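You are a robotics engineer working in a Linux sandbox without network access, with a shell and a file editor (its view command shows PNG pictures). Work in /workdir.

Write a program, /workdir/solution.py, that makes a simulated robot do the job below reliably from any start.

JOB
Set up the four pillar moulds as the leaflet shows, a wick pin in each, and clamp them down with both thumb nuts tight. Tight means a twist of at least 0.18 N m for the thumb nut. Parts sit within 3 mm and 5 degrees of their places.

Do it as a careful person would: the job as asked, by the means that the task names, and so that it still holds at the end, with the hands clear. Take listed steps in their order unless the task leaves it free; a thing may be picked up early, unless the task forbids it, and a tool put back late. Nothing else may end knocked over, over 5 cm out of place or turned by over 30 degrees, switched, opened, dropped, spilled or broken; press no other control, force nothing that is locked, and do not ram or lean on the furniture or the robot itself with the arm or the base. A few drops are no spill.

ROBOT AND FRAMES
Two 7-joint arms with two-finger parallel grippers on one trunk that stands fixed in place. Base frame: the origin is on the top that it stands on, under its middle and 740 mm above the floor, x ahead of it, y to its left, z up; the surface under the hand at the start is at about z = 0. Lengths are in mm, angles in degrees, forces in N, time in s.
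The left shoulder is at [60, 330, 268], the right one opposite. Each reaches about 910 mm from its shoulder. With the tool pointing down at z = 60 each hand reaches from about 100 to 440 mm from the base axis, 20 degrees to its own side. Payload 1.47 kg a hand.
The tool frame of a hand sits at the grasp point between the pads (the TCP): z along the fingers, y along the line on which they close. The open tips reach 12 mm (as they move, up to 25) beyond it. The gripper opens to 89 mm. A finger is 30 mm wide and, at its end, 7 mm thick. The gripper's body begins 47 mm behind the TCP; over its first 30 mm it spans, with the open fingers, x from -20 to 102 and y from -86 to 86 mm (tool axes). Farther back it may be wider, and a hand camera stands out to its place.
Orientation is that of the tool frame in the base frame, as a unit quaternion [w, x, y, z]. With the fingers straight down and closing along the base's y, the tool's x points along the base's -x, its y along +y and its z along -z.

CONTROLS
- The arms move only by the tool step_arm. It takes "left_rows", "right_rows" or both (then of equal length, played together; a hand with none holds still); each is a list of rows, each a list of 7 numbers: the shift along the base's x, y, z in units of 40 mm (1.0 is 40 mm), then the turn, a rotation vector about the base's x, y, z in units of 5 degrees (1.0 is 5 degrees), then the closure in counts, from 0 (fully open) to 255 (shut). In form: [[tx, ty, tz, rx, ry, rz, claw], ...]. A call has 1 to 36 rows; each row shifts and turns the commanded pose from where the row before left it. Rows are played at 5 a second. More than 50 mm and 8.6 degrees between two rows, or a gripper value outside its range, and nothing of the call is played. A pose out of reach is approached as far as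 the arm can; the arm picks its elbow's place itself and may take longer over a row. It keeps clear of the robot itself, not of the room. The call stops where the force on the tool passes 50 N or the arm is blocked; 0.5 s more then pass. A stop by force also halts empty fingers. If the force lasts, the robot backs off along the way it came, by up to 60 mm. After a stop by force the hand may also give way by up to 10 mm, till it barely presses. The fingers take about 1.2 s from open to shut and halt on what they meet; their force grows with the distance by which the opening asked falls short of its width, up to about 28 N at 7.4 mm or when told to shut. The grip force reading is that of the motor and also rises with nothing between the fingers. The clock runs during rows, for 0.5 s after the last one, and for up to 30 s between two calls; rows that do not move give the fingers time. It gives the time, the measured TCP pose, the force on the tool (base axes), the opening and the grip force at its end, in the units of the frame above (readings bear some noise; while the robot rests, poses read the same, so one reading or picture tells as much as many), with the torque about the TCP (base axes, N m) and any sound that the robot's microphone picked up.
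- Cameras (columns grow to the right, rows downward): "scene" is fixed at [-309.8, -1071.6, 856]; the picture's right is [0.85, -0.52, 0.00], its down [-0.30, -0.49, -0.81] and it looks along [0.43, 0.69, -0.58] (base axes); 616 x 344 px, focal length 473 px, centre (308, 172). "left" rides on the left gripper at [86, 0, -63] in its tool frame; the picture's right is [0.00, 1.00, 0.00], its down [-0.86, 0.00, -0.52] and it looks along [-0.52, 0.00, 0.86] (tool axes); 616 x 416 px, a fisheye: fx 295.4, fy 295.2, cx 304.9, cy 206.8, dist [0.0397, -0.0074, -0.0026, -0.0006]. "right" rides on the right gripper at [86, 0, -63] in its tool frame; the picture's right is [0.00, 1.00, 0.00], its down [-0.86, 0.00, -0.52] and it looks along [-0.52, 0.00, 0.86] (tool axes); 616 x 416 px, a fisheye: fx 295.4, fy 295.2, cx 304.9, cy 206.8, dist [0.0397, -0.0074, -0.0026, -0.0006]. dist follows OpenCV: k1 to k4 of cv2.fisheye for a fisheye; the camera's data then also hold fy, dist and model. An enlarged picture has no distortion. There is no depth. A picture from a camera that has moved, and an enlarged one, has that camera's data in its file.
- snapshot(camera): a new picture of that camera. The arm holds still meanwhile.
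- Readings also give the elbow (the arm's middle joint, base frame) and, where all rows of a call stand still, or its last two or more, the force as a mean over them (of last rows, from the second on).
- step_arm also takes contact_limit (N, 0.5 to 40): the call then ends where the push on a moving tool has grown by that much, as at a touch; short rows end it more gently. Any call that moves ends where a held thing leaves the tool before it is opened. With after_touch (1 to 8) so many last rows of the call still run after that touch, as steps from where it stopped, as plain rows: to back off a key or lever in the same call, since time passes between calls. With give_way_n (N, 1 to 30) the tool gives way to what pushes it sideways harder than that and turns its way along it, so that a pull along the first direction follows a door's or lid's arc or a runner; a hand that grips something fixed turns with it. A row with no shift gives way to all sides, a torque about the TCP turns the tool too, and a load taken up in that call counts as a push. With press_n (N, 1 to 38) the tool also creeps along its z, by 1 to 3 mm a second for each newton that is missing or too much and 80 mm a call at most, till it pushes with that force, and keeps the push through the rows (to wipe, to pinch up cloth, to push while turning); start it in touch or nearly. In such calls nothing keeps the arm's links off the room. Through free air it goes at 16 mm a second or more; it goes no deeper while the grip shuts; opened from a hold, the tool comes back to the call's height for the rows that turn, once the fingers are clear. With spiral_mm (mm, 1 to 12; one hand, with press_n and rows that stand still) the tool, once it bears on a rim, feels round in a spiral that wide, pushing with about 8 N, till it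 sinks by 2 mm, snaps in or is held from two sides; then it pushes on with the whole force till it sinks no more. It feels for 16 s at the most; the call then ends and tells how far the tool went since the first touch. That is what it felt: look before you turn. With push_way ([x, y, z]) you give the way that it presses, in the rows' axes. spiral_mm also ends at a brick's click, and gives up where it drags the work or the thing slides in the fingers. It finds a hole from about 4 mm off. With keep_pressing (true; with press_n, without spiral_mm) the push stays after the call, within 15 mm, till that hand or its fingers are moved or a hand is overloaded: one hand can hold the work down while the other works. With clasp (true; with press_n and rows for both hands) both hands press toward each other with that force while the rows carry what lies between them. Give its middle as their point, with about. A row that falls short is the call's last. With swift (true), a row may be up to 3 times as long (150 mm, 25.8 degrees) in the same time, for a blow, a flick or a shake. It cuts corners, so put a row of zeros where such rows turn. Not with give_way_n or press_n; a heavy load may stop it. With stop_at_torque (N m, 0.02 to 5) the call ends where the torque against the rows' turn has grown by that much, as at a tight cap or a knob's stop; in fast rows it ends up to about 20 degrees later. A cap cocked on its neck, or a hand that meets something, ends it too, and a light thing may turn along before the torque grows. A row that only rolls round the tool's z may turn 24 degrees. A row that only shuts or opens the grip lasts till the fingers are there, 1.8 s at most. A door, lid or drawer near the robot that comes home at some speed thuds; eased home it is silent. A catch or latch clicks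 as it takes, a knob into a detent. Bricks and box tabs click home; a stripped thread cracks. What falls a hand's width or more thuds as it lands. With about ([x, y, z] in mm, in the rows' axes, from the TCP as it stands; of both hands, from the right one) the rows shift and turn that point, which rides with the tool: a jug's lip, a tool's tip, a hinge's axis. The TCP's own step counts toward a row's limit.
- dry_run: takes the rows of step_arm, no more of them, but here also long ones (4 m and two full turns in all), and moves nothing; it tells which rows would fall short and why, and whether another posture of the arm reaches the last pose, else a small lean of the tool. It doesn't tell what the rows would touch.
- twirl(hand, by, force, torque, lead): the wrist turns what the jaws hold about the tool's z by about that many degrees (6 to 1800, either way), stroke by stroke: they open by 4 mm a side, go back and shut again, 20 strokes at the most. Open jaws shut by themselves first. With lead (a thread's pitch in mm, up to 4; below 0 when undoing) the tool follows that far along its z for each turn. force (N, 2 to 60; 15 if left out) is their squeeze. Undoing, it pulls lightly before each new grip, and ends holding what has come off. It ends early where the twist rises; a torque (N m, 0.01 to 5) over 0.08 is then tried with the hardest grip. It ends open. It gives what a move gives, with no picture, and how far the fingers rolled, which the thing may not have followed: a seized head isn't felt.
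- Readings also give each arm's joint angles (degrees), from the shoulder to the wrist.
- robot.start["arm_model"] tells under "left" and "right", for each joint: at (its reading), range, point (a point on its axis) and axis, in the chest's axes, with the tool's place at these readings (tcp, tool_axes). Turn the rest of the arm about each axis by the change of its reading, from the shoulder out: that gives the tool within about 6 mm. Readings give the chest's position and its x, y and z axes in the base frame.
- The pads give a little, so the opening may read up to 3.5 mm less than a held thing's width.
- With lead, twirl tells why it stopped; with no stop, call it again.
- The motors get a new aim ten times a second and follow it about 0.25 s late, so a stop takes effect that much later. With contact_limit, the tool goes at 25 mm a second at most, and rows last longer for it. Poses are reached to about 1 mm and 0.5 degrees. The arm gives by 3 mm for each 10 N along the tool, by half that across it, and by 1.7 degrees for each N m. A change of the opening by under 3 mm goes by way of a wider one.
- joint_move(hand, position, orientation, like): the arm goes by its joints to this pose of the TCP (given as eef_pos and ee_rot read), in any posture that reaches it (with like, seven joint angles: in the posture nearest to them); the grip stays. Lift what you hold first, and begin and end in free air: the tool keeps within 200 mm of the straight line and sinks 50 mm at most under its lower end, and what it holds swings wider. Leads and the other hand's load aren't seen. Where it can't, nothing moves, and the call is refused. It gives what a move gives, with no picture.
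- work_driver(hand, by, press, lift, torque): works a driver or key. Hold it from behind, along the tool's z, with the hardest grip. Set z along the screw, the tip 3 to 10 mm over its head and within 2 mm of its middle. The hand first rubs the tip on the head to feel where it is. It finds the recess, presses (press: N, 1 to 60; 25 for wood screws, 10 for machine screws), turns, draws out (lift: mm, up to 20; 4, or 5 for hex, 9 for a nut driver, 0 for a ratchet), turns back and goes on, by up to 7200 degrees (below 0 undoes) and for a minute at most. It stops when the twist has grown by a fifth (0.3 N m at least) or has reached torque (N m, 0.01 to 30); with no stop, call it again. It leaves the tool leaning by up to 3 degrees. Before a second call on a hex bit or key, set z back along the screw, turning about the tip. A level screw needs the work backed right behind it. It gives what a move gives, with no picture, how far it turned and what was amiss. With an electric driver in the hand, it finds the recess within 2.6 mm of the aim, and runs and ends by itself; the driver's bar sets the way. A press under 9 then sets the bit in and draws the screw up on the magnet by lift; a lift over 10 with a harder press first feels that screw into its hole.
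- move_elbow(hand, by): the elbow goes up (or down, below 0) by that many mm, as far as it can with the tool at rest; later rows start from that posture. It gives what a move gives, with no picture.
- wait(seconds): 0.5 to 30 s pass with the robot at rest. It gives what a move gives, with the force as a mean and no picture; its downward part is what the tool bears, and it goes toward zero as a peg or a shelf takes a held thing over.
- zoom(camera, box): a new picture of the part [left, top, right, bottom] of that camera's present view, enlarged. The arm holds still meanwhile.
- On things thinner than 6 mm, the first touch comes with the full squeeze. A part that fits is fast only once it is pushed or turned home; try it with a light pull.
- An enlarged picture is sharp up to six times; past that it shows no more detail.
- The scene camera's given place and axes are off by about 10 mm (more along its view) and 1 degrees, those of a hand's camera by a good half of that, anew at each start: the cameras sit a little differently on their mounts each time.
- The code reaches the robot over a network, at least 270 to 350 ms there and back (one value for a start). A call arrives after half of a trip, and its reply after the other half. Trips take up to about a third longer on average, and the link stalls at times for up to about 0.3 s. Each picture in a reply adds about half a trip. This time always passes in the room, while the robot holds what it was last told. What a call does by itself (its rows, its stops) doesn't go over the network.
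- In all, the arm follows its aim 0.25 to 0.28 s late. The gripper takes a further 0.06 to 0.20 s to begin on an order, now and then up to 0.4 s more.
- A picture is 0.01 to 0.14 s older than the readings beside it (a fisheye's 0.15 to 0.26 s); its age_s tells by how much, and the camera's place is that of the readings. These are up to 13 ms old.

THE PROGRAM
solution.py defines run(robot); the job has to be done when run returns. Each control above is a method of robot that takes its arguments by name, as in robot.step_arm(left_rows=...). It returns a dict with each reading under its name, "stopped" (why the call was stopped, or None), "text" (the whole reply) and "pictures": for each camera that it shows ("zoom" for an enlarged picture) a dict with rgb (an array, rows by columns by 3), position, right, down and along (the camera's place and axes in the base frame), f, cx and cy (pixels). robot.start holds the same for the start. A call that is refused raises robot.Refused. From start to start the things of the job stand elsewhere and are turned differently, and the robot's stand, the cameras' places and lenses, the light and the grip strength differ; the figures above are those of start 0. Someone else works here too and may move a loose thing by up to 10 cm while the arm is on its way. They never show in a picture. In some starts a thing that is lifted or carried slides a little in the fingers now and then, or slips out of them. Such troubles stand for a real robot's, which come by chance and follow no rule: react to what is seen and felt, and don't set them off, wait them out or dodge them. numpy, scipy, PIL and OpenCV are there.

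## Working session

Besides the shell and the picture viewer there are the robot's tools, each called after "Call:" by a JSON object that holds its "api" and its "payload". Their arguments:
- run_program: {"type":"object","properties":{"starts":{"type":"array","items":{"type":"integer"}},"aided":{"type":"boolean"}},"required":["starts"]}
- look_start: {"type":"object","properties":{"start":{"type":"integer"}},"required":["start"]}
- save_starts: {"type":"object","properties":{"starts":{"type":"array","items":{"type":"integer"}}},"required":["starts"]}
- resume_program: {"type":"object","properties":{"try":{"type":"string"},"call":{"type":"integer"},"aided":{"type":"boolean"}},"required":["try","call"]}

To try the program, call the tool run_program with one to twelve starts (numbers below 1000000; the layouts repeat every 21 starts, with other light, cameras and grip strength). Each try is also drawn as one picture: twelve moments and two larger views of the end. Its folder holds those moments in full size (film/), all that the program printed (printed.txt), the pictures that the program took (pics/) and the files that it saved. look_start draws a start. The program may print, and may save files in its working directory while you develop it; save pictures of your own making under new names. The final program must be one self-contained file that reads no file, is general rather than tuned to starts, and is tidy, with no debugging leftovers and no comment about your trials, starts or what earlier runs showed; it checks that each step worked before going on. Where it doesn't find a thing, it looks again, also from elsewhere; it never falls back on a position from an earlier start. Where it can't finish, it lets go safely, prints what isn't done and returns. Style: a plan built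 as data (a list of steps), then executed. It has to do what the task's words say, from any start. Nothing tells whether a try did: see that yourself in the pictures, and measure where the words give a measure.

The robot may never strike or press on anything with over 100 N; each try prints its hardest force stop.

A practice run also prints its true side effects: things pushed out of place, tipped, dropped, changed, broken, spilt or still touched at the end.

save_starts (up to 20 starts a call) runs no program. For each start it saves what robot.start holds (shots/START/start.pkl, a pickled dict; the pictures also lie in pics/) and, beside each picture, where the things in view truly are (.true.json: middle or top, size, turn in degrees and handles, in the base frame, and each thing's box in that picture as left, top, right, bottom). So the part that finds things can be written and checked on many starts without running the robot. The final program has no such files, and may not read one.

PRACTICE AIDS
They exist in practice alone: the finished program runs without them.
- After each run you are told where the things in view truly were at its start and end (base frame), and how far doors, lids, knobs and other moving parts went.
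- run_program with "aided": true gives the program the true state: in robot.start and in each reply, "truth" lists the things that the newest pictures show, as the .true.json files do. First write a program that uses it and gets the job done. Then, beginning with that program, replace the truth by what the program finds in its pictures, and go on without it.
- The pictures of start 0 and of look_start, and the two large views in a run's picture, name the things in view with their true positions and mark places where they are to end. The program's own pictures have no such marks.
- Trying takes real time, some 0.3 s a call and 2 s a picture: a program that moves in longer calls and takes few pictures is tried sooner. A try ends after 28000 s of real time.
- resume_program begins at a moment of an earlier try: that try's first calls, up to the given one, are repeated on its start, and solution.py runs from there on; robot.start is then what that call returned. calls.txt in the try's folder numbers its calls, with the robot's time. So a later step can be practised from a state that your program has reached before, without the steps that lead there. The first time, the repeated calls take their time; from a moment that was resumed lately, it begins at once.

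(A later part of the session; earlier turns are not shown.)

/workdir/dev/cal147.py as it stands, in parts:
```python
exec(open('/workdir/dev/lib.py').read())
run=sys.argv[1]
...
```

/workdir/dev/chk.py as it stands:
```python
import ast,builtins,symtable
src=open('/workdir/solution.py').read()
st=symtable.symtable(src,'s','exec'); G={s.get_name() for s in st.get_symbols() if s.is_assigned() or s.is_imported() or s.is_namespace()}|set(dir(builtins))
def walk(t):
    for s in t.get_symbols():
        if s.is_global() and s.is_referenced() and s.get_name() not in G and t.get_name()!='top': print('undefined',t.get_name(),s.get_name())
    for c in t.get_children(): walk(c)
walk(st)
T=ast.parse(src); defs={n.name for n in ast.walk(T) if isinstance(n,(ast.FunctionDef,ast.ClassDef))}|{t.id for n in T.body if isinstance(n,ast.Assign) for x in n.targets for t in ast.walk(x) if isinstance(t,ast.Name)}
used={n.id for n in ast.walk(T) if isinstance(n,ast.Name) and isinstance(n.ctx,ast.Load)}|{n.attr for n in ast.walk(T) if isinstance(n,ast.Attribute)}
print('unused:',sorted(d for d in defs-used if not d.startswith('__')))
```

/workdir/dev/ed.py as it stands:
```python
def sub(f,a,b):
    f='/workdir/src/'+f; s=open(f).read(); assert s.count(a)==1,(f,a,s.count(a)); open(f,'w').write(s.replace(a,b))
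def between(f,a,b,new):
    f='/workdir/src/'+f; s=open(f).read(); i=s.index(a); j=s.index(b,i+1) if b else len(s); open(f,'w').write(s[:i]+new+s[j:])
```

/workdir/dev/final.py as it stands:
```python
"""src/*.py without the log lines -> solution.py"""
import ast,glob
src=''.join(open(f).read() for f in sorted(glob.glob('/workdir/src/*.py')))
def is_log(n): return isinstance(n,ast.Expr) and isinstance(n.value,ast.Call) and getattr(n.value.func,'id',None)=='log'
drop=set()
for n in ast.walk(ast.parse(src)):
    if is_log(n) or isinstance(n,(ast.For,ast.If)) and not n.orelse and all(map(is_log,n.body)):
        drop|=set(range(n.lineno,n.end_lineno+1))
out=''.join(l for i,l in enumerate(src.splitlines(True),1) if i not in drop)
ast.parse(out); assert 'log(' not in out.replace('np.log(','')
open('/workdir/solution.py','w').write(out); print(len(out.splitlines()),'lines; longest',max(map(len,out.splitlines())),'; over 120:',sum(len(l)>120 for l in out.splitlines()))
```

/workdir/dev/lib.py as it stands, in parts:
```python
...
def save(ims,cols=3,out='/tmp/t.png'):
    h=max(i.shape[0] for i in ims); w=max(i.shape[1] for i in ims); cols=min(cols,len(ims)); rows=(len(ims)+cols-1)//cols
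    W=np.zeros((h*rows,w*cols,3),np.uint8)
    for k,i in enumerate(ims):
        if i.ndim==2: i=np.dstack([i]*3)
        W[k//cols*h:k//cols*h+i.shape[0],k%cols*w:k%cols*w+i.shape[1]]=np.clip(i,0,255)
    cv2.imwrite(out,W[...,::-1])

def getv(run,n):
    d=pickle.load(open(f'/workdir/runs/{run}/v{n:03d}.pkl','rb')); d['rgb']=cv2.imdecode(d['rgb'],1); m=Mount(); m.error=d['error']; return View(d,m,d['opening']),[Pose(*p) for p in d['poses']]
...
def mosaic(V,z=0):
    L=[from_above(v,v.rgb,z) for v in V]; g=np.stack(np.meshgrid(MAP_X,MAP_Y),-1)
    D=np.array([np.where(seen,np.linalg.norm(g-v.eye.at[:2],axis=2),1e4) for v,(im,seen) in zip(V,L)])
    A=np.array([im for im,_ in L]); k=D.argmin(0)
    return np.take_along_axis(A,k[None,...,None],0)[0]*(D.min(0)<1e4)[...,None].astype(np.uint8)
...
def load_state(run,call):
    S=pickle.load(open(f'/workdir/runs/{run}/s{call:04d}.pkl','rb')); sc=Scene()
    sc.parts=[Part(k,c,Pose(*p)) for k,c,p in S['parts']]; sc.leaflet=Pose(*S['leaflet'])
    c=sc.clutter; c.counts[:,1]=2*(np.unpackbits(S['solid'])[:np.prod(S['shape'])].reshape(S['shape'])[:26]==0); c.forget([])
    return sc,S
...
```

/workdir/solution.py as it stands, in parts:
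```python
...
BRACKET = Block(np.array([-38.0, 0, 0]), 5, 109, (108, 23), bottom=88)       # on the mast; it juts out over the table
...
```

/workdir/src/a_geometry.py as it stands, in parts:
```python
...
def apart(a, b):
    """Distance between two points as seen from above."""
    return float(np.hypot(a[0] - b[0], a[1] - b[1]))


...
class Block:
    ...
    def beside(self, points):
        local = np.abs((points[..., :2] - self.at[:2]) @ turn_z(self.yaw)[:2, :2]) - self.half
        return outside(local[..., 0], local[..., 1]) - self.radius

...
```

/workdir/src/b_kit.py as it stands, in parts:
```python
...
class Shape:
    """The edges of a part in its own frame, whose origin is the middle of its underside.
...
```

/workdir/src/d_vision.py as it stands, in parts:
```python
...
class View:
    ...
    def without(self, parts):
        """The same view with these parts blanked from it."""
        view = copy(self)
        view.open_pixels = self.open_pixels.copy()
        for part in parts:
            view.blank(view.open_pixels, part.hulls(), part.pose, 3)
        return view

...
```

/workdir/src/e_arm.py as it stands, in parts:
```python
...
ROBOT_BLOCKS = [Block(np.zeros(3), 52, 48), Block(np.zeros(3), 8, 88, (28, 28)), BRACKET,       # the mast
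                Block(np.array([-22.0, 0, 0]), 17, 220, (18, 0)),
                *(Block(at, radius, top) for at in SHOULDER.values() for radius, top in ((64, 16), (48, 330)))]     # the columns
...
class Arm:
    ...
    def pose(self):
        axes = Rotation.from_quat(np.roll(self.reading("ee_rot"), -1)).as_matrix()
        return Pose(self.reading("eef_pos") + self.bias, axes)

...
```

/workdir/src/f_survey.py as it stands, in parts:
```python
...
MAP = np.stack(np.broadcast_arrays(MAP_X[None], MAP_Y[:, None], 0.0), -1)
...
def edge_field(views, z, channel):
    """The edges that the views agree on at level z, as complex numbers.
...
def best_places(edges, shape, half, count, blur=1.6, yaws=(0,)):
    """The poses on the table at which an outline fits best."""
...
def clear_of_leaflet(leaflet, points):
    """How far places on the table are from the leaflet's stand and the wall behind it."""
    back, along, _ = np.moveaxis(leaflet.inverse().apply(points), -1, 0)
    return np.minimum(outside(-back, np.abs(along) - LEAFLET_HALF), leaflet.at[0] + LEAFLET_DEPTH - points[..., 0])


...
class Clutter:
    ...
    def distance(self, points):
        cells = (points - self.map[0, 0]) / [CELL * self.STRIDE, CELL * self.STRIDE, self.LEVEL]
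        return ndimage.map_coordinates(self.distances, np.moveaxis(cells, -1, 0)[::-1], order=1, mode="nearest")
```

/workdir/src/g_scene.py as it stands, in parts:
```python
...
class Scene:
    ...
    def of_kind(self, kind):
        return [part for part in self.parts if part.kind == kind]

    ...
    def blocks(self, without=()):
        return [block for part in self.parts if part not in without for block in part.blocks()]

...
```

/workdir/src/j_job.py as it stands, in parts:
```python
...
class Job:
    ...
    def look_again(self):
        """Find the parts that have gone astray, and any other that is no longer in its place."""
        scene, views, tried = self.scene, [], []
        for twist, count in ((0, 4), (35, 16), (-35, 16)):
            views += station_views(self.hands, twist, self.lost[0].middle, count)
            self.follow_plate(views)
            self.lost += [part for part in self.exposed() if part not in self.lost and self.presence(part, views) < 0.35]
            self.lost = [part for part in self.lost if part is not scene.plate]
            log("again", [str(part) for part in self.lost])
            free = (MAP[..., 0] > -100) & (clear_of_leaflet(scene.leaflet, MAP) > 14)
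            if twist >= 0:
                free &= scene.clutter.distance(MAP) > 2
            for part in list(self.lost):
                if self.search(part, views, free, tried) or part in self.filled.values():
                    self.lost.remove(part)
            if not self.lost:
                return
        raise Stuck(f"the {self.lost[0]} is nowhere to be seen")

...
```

```bash
cd /workdir; cat > /tmp/t2.py <<'EOF'
exec(open('/workdir/dev/lib.py').read())
run='035_start210'; sc,S=load_state(run,241)
part=min(sc.of_kind('pin'),key=lambda p:apart(p.pose.at,(376,-27)) if 0 else 0)
pins=sc.of_kind('pin'); print([p.pose.at for p in pins])
sets=[list(range(46,50)),list(range(46,50))+list(range(59,75))]
import re
tr=np.array([435,-53,35.])
for ns in sets:
  V=[getv(run,n)[0] for n in ns]
  others=[p for p in sc.parts if p.kind!='pin' or p.pose.at[0]>0 and apart(p.pose.at,(376,-27))>5]
  plate=sc.plate
  V=[v.without([o for o in others if o is not plate]) for v in V]
  on_plate = plate.blocks()[0].beside(MAP)
  free=(MAP[..., 0] > -100) & (clear_of_leaflet(sc.leaflet,MAP)>14)&(sc.clutter.distance(MAP)>2)&(np.abs(on_plate)>8)&np.all([b.beside(MAP)>5 for b in ROBOT_BLOCKS],axis=0)
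  print('free at truth',free[int((tr[1]+720)/2),int((tr[0]+120)/2)])
  for level,half in ((30,50),(36,30),(44,25)):
    for look in (Shape(), Shape("light", 1), Shape("light", -1)):
        edges = edge_field(V, level, look.channel) * free
        pl=best_places(edges, look, (half, 2.5), 4, 2, range(0, 180, 5))
        print(level,half,look.channel,look.sign,[(p.at[:2].round().tolist(),round(p.yaw)) for p in pl])
save([mosaic(V,35)[250:420,200:360].repeat(4,0).repeat(4,1)])
EOF
python3 /tmp/t2.py; grep -n "def without" -A8 src/d_vision.py
```

```text
[array([ 434.09, -427.95,    0.  ]), array([ 387.81, -319.47,    0.  ]), array([ 357.7 , -392.62,    0.  ]), array([ 324.78, -434.61,    0.  ])]
free at truth True
30 50 grey 0 [([670.0, 108.0], 85), ([256.0, 380.0], 85), ([258.0, 418.0], 95), ([258.0, 458.0], 95)]
30 50 light 1 [([406.0, -78.0], 90), ([404.0, -120.0], 90), ([122.0, -278.0], 110), ([402.0, -184.0], 95)]
30 50 light -1 [([328.0, -270.0], 85), ([140.0, -290.0], 95), ([138.0, -344.0], 80), ([136.0, 348.0], 105)]
36 30 grey 0 [([420.0, 388.0], 175), ([258.0, 356.0], 85), ([258.0, 430.0], 95), ([670.0, 244.0], 90)]
36 30 light 1 [([132.0, -292.0], 110), ([136.0, -322.0], 85), ([136.0, 314.0], 90), ([130.0, 344.0], 115)]
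36 30 light -1 [([148.0, -312.0], 95), ([436.0, 392.0], 20), ([148.0, 320.0], 100), ([396.0, 396.0], 155)]
44 25 grey 0 [([258.0, 354.0], 85), ([256.0, 436.0], 95), ([672.0, 152.0], 90), ([664.0, 244.0], 90)]
44 25 light 1 [([138.0, 336.0], 115), ([138.0, -336.0], 65), ([142.0, -300.0], 105), ([316.0, -306.0], 85)]
44 25 light -1 [([436.0, 386.0], 15), ([154.0, -308.0], 90), ([258.0, 430.0], 90), ([258.0, 474.0], 95)]
free at truth True
30 50 grey 0 [([480.0, -698.0], 0), ([520.0, -698.0], 0), ([448.0, -698.0], 5), ([404.0, -700.0], 5)]
30 50 light 1 [([-32.0, 242.0], 60), ([404.0, -98.0], 90), ([622.0, 94.0], 30), ([-46.0, 214.0], 65)]
30 50 light -1 [([480.0, -698.0], 0), ([518.0, -698.0], 0), ([448.0, -698.0], 0), ([550.0, -698.0], 0)]
36 30 grey 0 [([494.0, -692.0], 0), ([426.0, -692.0], 0), ([534.0, -692.0], 0), ([458.0, -694.0], 0)]
36 30 light 1 [([-94.0, 590.0], 90), ([-94.0, 628.0], 90), ([-94.0, 558.0], 90), ([-62.0, -414.0], 60)]
36 30 light -1 [([454.0, -694.0], 0), ([604.0, -692.0], 0), ([572.0, -692.0], 5), ([486.0, -694.0], 0)]
44 25 grey 0 [([496.0, -686.0], 0), ([528.0, -686.0], 0), ([458.0, -686.0], 0), ([72.0, -702.0], 0)]
44 25 light 1 [([-90.0, 598.0], 90), ([-90.0, 630.0], 90), ([-64.0, -420.0], 70), ([-90.0, 664.0], 90)]
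44 25 light -1 [([594.0, -686.0], 0), ([626.0, -686.0], 0), ([452.0, -688.0], 0), ([50.0, -702.0], 5)]
73:    def without(self, parts):
74-        """The same view with these parts blanked from it."""
75-        view = copy(self)
76-        view.open_pixels = self.open_pixels.copy()
77-        for part in parts:
78-            view.blank(view.open_pixels, part.hulls(), part.pose, 3)
79-        return view
80-
81-    def sample(self, image, pixels, smooth=True):
```

```bash
cd /workdir; sed -i 's/  print(.free at truth./  free\&=np.hypot(MAP[...,0]-376,MAP[...,1]+27)<150\n&/' /tmp/t2.py; python3 /tmp/t2.py
```

```text
[array([ 434.09, -427.95,    0.  ]), array([ 387.81, -319.47,    0.  ]), array([ 357.7 , -392.62,    0.  ]), array([ 324.78, -434.61,    0.  ])]
free at truth True
30 50 grey 0 [([394.0, -128.0], 85), ([480.0, 16.0], 85), ([414.0, -126.0], 95), ([404.0, 32.0], 95)]
30 50 light 1 [([406.0, -78.0], 90), ([404.0, -110.0], 90), ([402.0, -144.0], 80), ([414.0, -10.0], 75)]
30 50 light -1 [([340.0, 76.0], 115), ([356.0, 36.0], 110), ([460.0, -50.0], 170), ([350.0, 14.0], 90)]
36 30 grey 0 [([478.0, -2.0], 85), ([244.0, -32.0], 65), ([404.0, 24.0], 95), ([456.0, -124.0], 85)]
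36 30 light 1 [([406.0, -94.0], 90), ([404.0, -126.0], 80), ([470.0, -86.0], 85), ([406.0, -62.0], 90)]
36 30 light -1 [([342.0, 72.0], 115), ([356.0, 38.0], 110), ([360.0, 78.0], 65), ([474.0, -52.0], 170)]
44 25 grey 0 [([478.0, 6.0], 90), ([244.0, -36.0], 55), ([404.0, 26.0], 95), ([478.0, -112.0], 95)]
44 25 light 1 [([404.0, -90.0], 95), ([466.0, -108.0], 80), ([404.0, -124.0], 75), ([418.0, 14.0], 70)]
44 25 light -1 [([348.0, 60.0], 110), ([478.0, -28.0], 90), ([478.0, -92.0], 90), ([478.0, 4.0], 90)]
free at truth True
30 50 grey 0 [([476.0, 20.0], 95), ([394.0, -130.0], 85), ([286.0, -32.0], 85), ([284.0, -64.0], 85)]
30 50 light 1 [([404.0, -98.0], 90), ([402.0, -142.0], 80), ([406.0, -66.0], 90), ([410.0, -24.0], 80)]
30 50 light -1 [([352.0, 80.0], 85), ([350.0, 42.0], 90), ([346.0, 12.0], 85), ([462.0, -50.0], 170)]
36 30 grey 0 [([478.0, 0.0], 85), ([476.0, -108.0], 95), ([284.0, -48.0], 85), ([478.0, 32.0], 85)]
36 30 light 1 [([404.0, -96.0], 95), ([404.0, -128.0], 90), ([416.0, 10.0], 75), ([458.0, 0.0], 90)]
36 30 light -1 [([352.0, 82.0], 85), ([350.0, 50.0], 95), ([480.0, -26.0], 90), ([370.0, 74.0], 40)]
44 25 grey 0 [([478.0, -112.0], 95), ([476.0, 0.0], 85), ([410.0, -148.0], 95), ([284.0, -44.0], 85)]
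44 25 light 1 [([440.0, -50.0], 160), ([414.0, 4.0], 70), ([470.0, -56.0], 170), ([460.0, -4.0], 115)]
44 25 light -1 [([478.0, -30.0], 90), ([478.0, -106.0], 90), ([350.0, 58.0], 85), ([478.0, 2.0], 90)]
```

View /tmp/t.png

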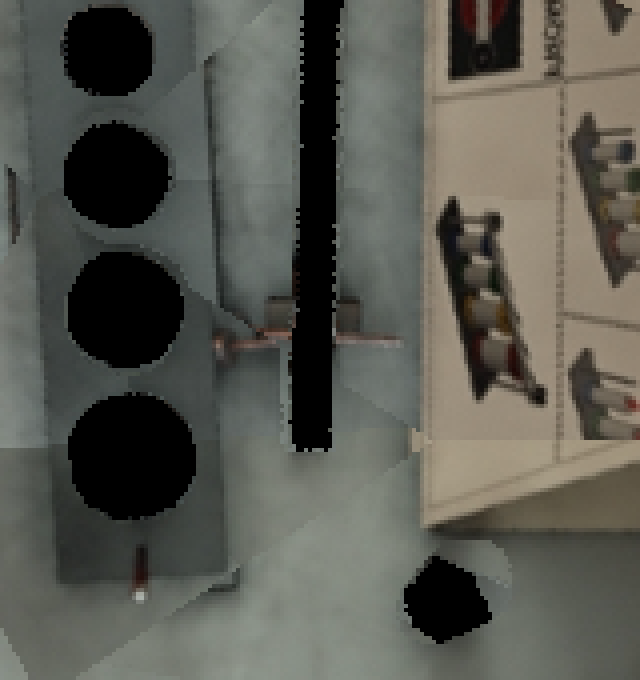

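```bash
cd /workdir; cat > /tmp/ed2.py <<'EOF'
exec(open('/workdir/dev/ed.py').read())
sub('j_job.py','''            free = (MAP[..., 0] > -100) & (clear_of_leaflet(scene.leaflet, MAP) > 14)
''','''            free = (MAP[..., 0] > -100) & (clear_of_leaflet(scene.leaflet, MAP) > 14)
            free &= np.all([block.beside(MAP) > 0 for block in ROBOT_BLOCKS if block is not BRACKET], axis=0)
''')
EOF
python3 /tmp/ed2.py; python3 dev/final.py; python3 dev/chk.py; cp -r src bak/src_036; sed -n 1,420p solution.py
```

```text
2533 lines; longest 138 ; over 120: 55
unused: ['run']
"""Set up the pillar mould kit: feet, wick pins, tubes, caps, clamp bar and thumb nuts.

The hand cameras survey the table and calibrate themselves on the coloured parts.
The leaflet's steps are then laid out as a plan and carried out one by one; each
part is found again just before it is gripped, measured in the hand, set in by
touch and checked in a picture.  Lengths are in mm and angles in degrees.
"""
import re
from copy import copy
from dataclasses import dataclass, field, replace
from functools import lru_cache
from itertools import chain, islice, product

import cv2
import numpy as np
from scipy import ndimage
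from scipy.optimize import least_squares, lsq_linear
from scipy.sparse import coo_matrix
from scipy.sparse.csgraph import dijkstra
from scipy.spatial import ConvexHull
from scipy.spatial.transform import Rotation

# ------------------------------------------------------------------ geometry

UP = np.array([0.0, 0.0, 1.0])
POINTING_DOWN = np.diag([-1.0, 1.0, -1.0])


def turn(vector):
    """Rotation matrix of a rotation vector in degrees."""
    return cv2.Rodrigues(np.radians(np.asarray(vector, float)))[0]


def turn_y(angle):
    c, s = np.cos(np.radians(angle)), np.sin(np.radians(angle))
    return np.array([[c, 0, s], [0, 1, 0], [-s, 0, c]])


def turn_z(angle):
    c, s = np.cos(np.radians(angle)), np.sin(np.radians(angle))
    return np.array([[c, -s, 0], [s, c, 0], [0, 0, 1]])


def turn_between(start, end):
    """Rotation vector (degrees, base axes) that takes one orientation to another."""
    return Rotation.from_matrix(end @ start.T).as_rotvec(degrees=True)


def heading(vector):
    return float(np.degrees(np.arctan2(vector[1], vector[0])))


def wrap(angle):
    return (angle + 180) % 360 - 180


def unit(vector):
    return vector / np.maximum(np.linalg.norm(vector, axis=-1, keepdims=True), 1e-9)


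def apart(a, b):
    """Distance between two points as seen from above."""
    return float(np.hypot(a[0] - b[0], a[1] - b[1]))


@dataclass
class Pose:
    """A frame: its origin and its axes (as columns)."""
    at: np.ndarray
    axes: np.ndarray = field(default_factory=lambda: np.eye(3))

    def __post_init__(self):
        self.at = np.array(self.at, float)

    def __matmul__(self, other):
        return Pose(self.apply(other.at), self.axes @ other.axes)

    def apply(self, points):
        return np.asarray(points, float) @ self.axes.T + self.at

    def inverse(self):
        return Pose(-self.at @ self.axes, self.axes.T)

    def shifted(self, by):
        return Pose(self.at + by, self.axes)

    def nudged(self, change):
        """Shifted by change[:3] and turned about its origin by change[3:]."""
        return Pose(self.at + change[:3], turn(change[3:]) @ self.axes)

    @property
    def yaw(self):
        return heading(self.axes[:, 0])

    @property
    def lean(self):
        """Angle of its z from the vertical."""
        return float(np.degrees(np.arccos(np.clip(self.axes[2, 2], -1, 1))))


def outside(*gaps):
    """Distance from a box, given the signed distances from its faces; below zero inside."""
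    gaps = np.stack(np.broadcast_arrays(*gaps))
    return np.linalg.norm(np.maximum(gaps, 0), axis=0) + np.minimum(gaps.max(axis=0), 0)


@dataclass
class Block:
    """A solid up to the level `top`, on a rectangle that is rounded out by `radius`."""
    at: np.ndarray
    radius: float
    top: float
    half: tuple = (0, 0)
    yaw: float = 0.0
    bottom: float = -100.0

    def beside(self, points):
        local = np.abs((points[..., :2] - self.at[:2]) @ turn_z(self.yaw)[:2, :2]) - self.half
        return outside(local[..., 0], local[..., 1]) - self.radius

    def distance(self, points):
        return outside(self.beside(points), np.maximum(points[..., 2] - self.top, self.bottom - points[..., 2]))

    def is_under(self, point):
        """Whether it is a round thing in the same stack as a point."""
        return apart(self.at, point) < 5 and max(self.half) < 10


def cheapest_path(costs, first, last):
    """The cells (rows and columns) of the cheapest way across a map of costs."""
    index = np.arange(costs.size).reshape(costs.shape)
    steps = [(index[:, :-1], index[:, 1:], 1), (index[:-1], index[1:], 1),
             (index[:-1, :-1], index[1:, 1:], np.sqrt(2)), (index[:-1, 1:], index[1:, :-1], np.sqrt(2))]
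    starts, ends, lengths = np.hstack([[a.ravel(), b.ravel(), np.full(a.size, length)] for a, b, length in steps])
    starts, ends = starts.astype(int), ends.astype(int)
    graph = coo_matrix((lengths * (costs.flat[starts] + costs.flat[ends]), (starts, ends)), (costs.size,) * 2)
    _, onward = dijkstra(graph, directed=False, indices=index[last], return_predecessors=True)
    path = [index[first]]
    while path[-1] != index[last]:
        path.append(onward[path[-1]])
    return np.unravel_index(path, costs.shape)


def surface(hulls, spacing):
    """Points all over the convex hulls of these sets of corners."""
    points = []
    for corners in hulls:
        for a, b, c in corners[ConvexHull(corners).simplices]:
            count = int(np.linalg.norm([a - b, b - c, c - a], axis=1).max() / spacing * 1.5) + 1
            u, v = np.triu_indices(count + 1)
            points.append(a + np.outer(u / count, b - a) + np.outer(1 - v / count, c - a))
    points = np.concatenate(points)
    return points[np.unique(np.rint(points / spacing), axis=0, return_index=True)[1]]


# ------------------------------------------------------------------- the kit

COLOURS = ("red", "yellow", "green", "blue")
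RINGS = ("foot", "cap")
RING_RADIUS = dict(zip(COLOURS, (29.0, 26.0, 23.0, 20.0)))
TUBE_RADIUS = dict(zip(COLOURS, (24.0, 21.0, 18.0, 15.0)))
RECESS_AT = dict(zip(COLOURS, (-100.0, -26.0, 42.0, 104.0)))   # along the plate
HEIGHT = {"foot": 20.0, "pin": 100.0, "tube": 90.0, "cap": 14.0, "bar": 14.0, "nut": 16.8, "plate": 16.0}
PLATE_HALF = (165.0, 45.0)
BAR_HALF = (162.0, 8.0)
STUD_AT, STUD_RADIUS, STUD_TOP = 150.0, 3.0, 140.0
RECESS_PLAY = 0.9
PIN_RADIUS, DISC_RADIUS, DISC_HEIGHT = 2.45, 11.0, 4.0
TUBE_WALL = 2.7
HOLE_RADIUS, CHAMFER = 4.3, 0.25
NUT_RADIUS, BOSS_RADIUS, BOSS_HEIGHT, PITCH = 14.6, 7.8, 7.3, 1.0
LEAFLET_HALF, LEAFLET_LENGTH, LEAFLET_LEAN = 210.0, 297.0, 28.3
LEAFLET_DEPTH = 195.0    # its stand reaches back to the wall
SEAT_Z = {"foot": 10.0, "pin": 15.0, "tube": 20.0, "cap": 102.0, "bar": 116.0, "nut": 136.2}     # underside, in place
ENTRY_Z = {"foot": 16.0, "pin": 20.0, "tube": 30.0, "cap": 111.0, "bar": 140.0, "nut": 140.0}   # where it begins to fit
CLAMPED_Z = 130.0        # the underside of a nut that is screwed down
GRIP_Z = {"foot": 8.0, "pin": 55.0, "tube": 62.0, "cap": 2.5, "bar": 2.5, "nut": 5.0}            # finger tips, on the part


OUTLINE, CREASE, DETAIL = range(3)     # an edge counts in the outline only, wherever it shows, or only from close by


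class Shape:
    """The edges of a part in its own frame, whose origin is the middle of its underside.

    An edge is a row of points, each with its tangent and the normals of the two
    faces that meet there.  `channel` and `sign` tell how the outline stands out.
    """

    def __init__(self, channel="grey", sign=0):
        self.channel, self.sign = channel, sign
        self.samples = np.zeros((0, 4, 3))
        self.roles = np.zeros(0, int)
        self.walls = []

    def add(self, points, tangents, face_a, face_b, role):
        rows = np.stack(np.broadcast_arrays(points, tangents, face_a, face_b), axis=1)
        self.samples = np.concatenate([self.samples, rows])
        self.roles = np.concatenate([self.roles, np.full(len(rows), role)])
        return self

    def circle(self, radius, z, role=OUTLINE, face=1, x=0.0, count=64):
        angle = (np.arange(count) + 0.5) * 2 * np.pi / count
        out = np.column_stack([np.cos(angle), np.sin(angle), np.zeros(count)])
        return self.add(out * radius + [x, 0, z], np.cross(UP, out), face * UP, out, role)

    def hole(self, radius, z, role=CREASE, face=1, x=0.0, count=48):
        self.circle(radius, z, role, face, x, count).samples[-count:, 3] = face * UP
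        return self

    def chamfer(self, radius, z, size, count=64):
        self.circle(radius - size, z, count=count).circle(radius, z - size, count=count)
        upper, lower = self.samples[-2 * count:-count], self.samples[-count:]
        upper[:, 3] = lower[:, 2] = unit(upper[:, 3] + UP)
        return self

    def wall(self, radius, low, high, count=10, taper=0.0):
        heights = np.linspace(low, high, count + 2)[1:-1]
        self.walls.append((radius - taper * (heights - low), heights, taper))
        return self

    def cylinder(self, radius, low, high):
        return self.circle(radius, high, DETAIL).circle(radius, low, face=-1).wall(radius, low, high, 3)

    def box(self, half_x, half_y, height, spacing, role):
        half, eye = np.array([half_x, half_y, height / 2]), np.eye(3)
        for along in range(3):
            a, b = (along + 1) % 3, (along + 2) % 3
            count = max(4, int(2 * half[along] / spacing))
            row = np.outer(np.linspace(-1, 1, count + 2)[1:-1] * half[along], eye[along]) + UP * height / 2
            for face_a in (eye[a], -eye[a]):
                for face_b in (eye[b], -eye[b]):
                    self.add(row + (face_a + face_b) * half, eye[along], face_a, face_b, role)
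        return self

    def seen_from(self, eye, close):
        """Points, tangents, outward directions and contrast signs of the edges that show."""
        points, tangents, face_a, face_b = self.samples.transpose(1, 0, 2)
        front_a, front_b = (np.sum((eye - points) * face, axis=1) > 0 for face in (face_a, face_b))
        outline = front_a != front_b
        shown = outline | front_a & ((self.roles == CREASE) | (self.roles == DETAIL) & close)
        rows = [(points[shown], tangents[shown], (face_a + face_b)[shown], self.sign * outline[shown])]
        distance = np.hypot(*eye[:2])
        for radii, heights, taper in self.walls:
            cosine = (radii[0] - taper * (eye[2] - heights[0])) / max(distance, 1e-6)
            for side in (-1, 1) if abs(cosine) < 0.77 else ():
                angle = np.arctan2(eye[1], eye[0]) + side * np.arccos(cosine)
                out = np.tile([np.cos(angle), np.sin(angle), 0], (len(heights), 1))
                rows.append((out * radii[:, None] + np.outer(heights, UP), UP - taper * out,
                             out, np.full(len(heights), self.sign)))
        return [np.concatenate(column) for column in zip(*rows)]


def disc_shape():
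    return (Shape().circle(DISC_RADIUS - 0.3, DISC_HEIGHT - 0.2, DETAIL, count=40)
            .circle(DISC_RADIUS - 0.1, 0.5, face=-1, count=40))


@lru_cache
def shape_of(kind, colour=None, sunk=False):
    height = HEIGHT[kind]
    if kind in RINGS:
        radius = RING_RADIUS[colour]
        shape = Shape(colour, 1).cylinder(radius - 0.15, 5.0 if sunk else 1.3 if kind == "foot" else 0.3, height - 0.3)
        if kind == "foot":
            return shape.hole(radius - 3.15, height, DETAIL)
        return (shape.hole(radius - 7.05, height, DETAIL).hole(radius - 3.2, 0, DETAIL, face=-1)
                .hole(7.5, height, DETAIL, count=20).hole(3.15, height, DETAIL, count=20))
    if kind == "tube":
        radius = TUBE_RADIUS[colour]
        return (Shape().circle(radius - 0.3, height, CREASE, count=48).hole(radius - TUBE_WALL, height, count=64)
                .circle(radius, 0, face=-1, count=48).hole(radius - TUBE_WALL, 0, face=-1).wall(radius, 0, height, count=14))
    if kind == "pin":
        return (disc_shape().wall(PIN_RADIUS, DISC_HEIGHT, height - 6, count=18)
                .wall(PIN_RADIUS, height - 5, height, count=10, taper=0.36).circle(0.7, height, count=24))
    if kind == "nut":
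        return (Shape("light", -1).chamfer(NUT_RADIUS, height, 1).circle(NUT_RADIUS, BOSS_HEIGHT, face=-1)
                .wall(NUT_RADIUS, BOSS_HEIGHT, height - 1, 3).hole(3.3, height, DETAIL, count=40)
                .hole(BOSS_RADIUS, 0, DETAIL, face=-1, count=24).hole(3.3, 0, DETAIL, face=-1, count=24))
    if kind == "bar":
        shape = Shape().box(BAR_HALF[0] - CHAMFER, BAR_HALF[1] - CHAMFER, height, 6, DETAIL)
        for x in (-STUD_AT, STUD_AT):
            shape.hole(HOLE_RADIUS, height, x=x, count=16).hole(HOLE_RADIUS, 0, x=x, count=16, face=-1)
        return shape
    shape = Shape("light", -1).box(*PLATE_HALF, height, 6, OUTLINE)
    for colour in COLOURS:
        shape.hole(RING_RADIUS[colour] + RECESS_PLAY, height, x=RECESS_AT[colour])
    return shape


def leaflet_shape():
    up, front, side = turn_y(LEAFLET_LEAN) @ UP, turn_y(LEAFLET_LEAN) @ [-1, 0, 0], np.array([0.0, 1, 0])
    shape, share = Shape(), np.linspace(0, 1, 30)[:, None]
    for end in (-1, 1):
        shape.add(end * LEAFLET_HALF * side + share * LEAFLET_LENGTH * up, up, front, end * side, CREASE)
        shape.add((2 * share - 1) * LEAFLET_HALF * side + (end > 0) * LEAFLET_LENGTH * up, side, front, end * up, CREASE)
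    return shape


LEAFLET_SHAPE = leaflet_shape()
PLATE_OUTLINE = Shape("light", -1).box(*PLATE_HALF, HEIGHT["plate"], 6, OUTLINE)
HELD_PIN_SHAPE = disc_shape().wall(PIN_RADIUS, 12, 45, count=5)
STUD_SHAPE = Shape().hole(2.0, 0, count=24).circle(STUD_RADIUS, -1.5, count=24).wall(STUD_RADIUS, -24, -2)


@dataclass(eq=False)
class Part:
    kind: str
    colour: str = None       # for a tube: the colour of the foot that it fits
    pose: Pose = None

    def __str__(self):
        return f"{self.colour} {self.kind}" if self.colour else self.kind

    @property
    def shape(self):
        in_recess = self.kind == "foot" and self.pose is not None and abs(self.pose.at[2] - SEAT_Z["foot"]) < 3
        return shape_of(self.kind, self.colour, in_recess)

    @property
    def height(self):
        return HEIGHT[self.kind]

    @property
    def radius(self):
        if self.kind in RINGS:
            return RING_RADIUS[self.colour]
        if self.kind == "tube":
            return TUBE_RADIUS[self.colour]
        return {"pin": PIN_RADIUS, "nut": NUT_RADIUS, "bar": BAR_HALF[1], "plate": PLATE_HALF[1]}[self.kind]

    @property
    def width(self):
        """The width at which the fingers hold it."""
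        return self.height if self.kind == "bar" and not self.upright else 2 * self.radius

    @property
    def slender(self):
        return self.kind in ("pin", "tube")

    @property
    def upright(self):
        return self.pose.lean < 20

    @property
    def middle(self):
        return self.middle_at(self.pose)

    @property
    def top(self):
        return self.outline(self.pose)[:, 2].max()

    def middle_at(self, pose):
        return pose.apply(UP * self.height / 2)

    def centred(self, frame, axes):
        """Its pose when its middle is at a frame's origin and it has these axes in that frame."""
        return frame @ Pose(0 * UP, axes) @ Pose(-UP * self.height / 2)

    def outline(self, pose):
        """Its corner points, were it at this pose."""
        return pose.apply(np.concatenate(self.hulls()))

    def flipped(self, pose):
        """The pose in which it takes up the same room, end for end."""
        return pose @ Pose(UP * self.height, turn_y(180))

    def blocks(self):
        """The room that it takes up."""
        at, yaw = self.pose.at, self.pose.yaw
        if self.kind == "plate":
            return [Block(at, 0, self.height, PLATE_HALF, yaw)] \
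                + [Block(self.pose.apply([x, 0, 0]), STUD_RADIUS, STUD_TOP) for x in (-STUD_AT, STUD_AT)]
        top = self.top
        if self.kind == "bar":
            return [Block(self.middle, 0, top, BAR_HALF, yaw)]
        axis = self.pose.axes[:, 2]
        rounding = self.radius * abs(axis[2])
        body = Block(self.middle, rounding, top, (np.hypot(*axis[:2]) * self.height / 2, self.radius - rounding), heading(axis))
        return [body, Block(at, DISC_RADIUS, at[2] + (DISC_HEIGHT if self.upright else DISC_RADIUS))] if self.kind == "pin" else [body]

    def distance(self, pose, points):
        """How far these points are from the round part, were it at this pose."""
        x, y, z = pose.inverse().apply(points).T
        return outside(np.hypot(x, y) - self.radius, np.abs(z - self.height / 2) - self.height / 2).min()

    def hold_in(self, tool):
        """Its pose in a tool that grips it; a tube's top is the end nearer to the hand."""
        hold = tool.inverse() @ self.pose
        hold = self.flipped(hold) if self.kind == "tube" and hold.lean < 90 else hold
        return hold.shifted(-self.middle_at(hold) * [0, 1, 0])

    def overlaps(self, pose):
        """Whether something else at this pose would stand where this part does."""
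        return min(block.beside(pose.at) for block in self.blocks()) < 6

    def coincides(self, other):
        """Whether a like part is in the same place."""
        return self.kind == other.kind and np.linalg.norm(self.middle - other.middle) < 8

    def hulls(self):
        """Corner points of its convex pieces, in its own frame."""
        rim = self.shape.samples[:, 0]
        if self.kind == "plate":
            stud = STUD_SHAPE.samples[:, 0] * [1, 1, 0]
            return [rim] + [np.concatenate([stud + [x, 0, z] for z in (0, STUD_TOP)]) for x in (-STUD_AT, STUD_AT)]
        if self.kind == "pin":
            disc = rim[rim[:, 2] < 10]
            return [disc, np.concatenate([disc * [0.25, 0.25, 0] + UP * z for z in (0, self.height)])]
        return [rim]


# ---------------------------------------------------------- the hand's shape

CAMERA_ON_TOOL = Pose([86, 0, -63], np.array([[0, -0.8561, -0.5168], [1, 0, 0], [0, -0.5168, 0.8561]]))
FULL_OPENING = 89.0


def tip_reach(opening):
    """How far the finger tips stand beyond the TCP."""
```

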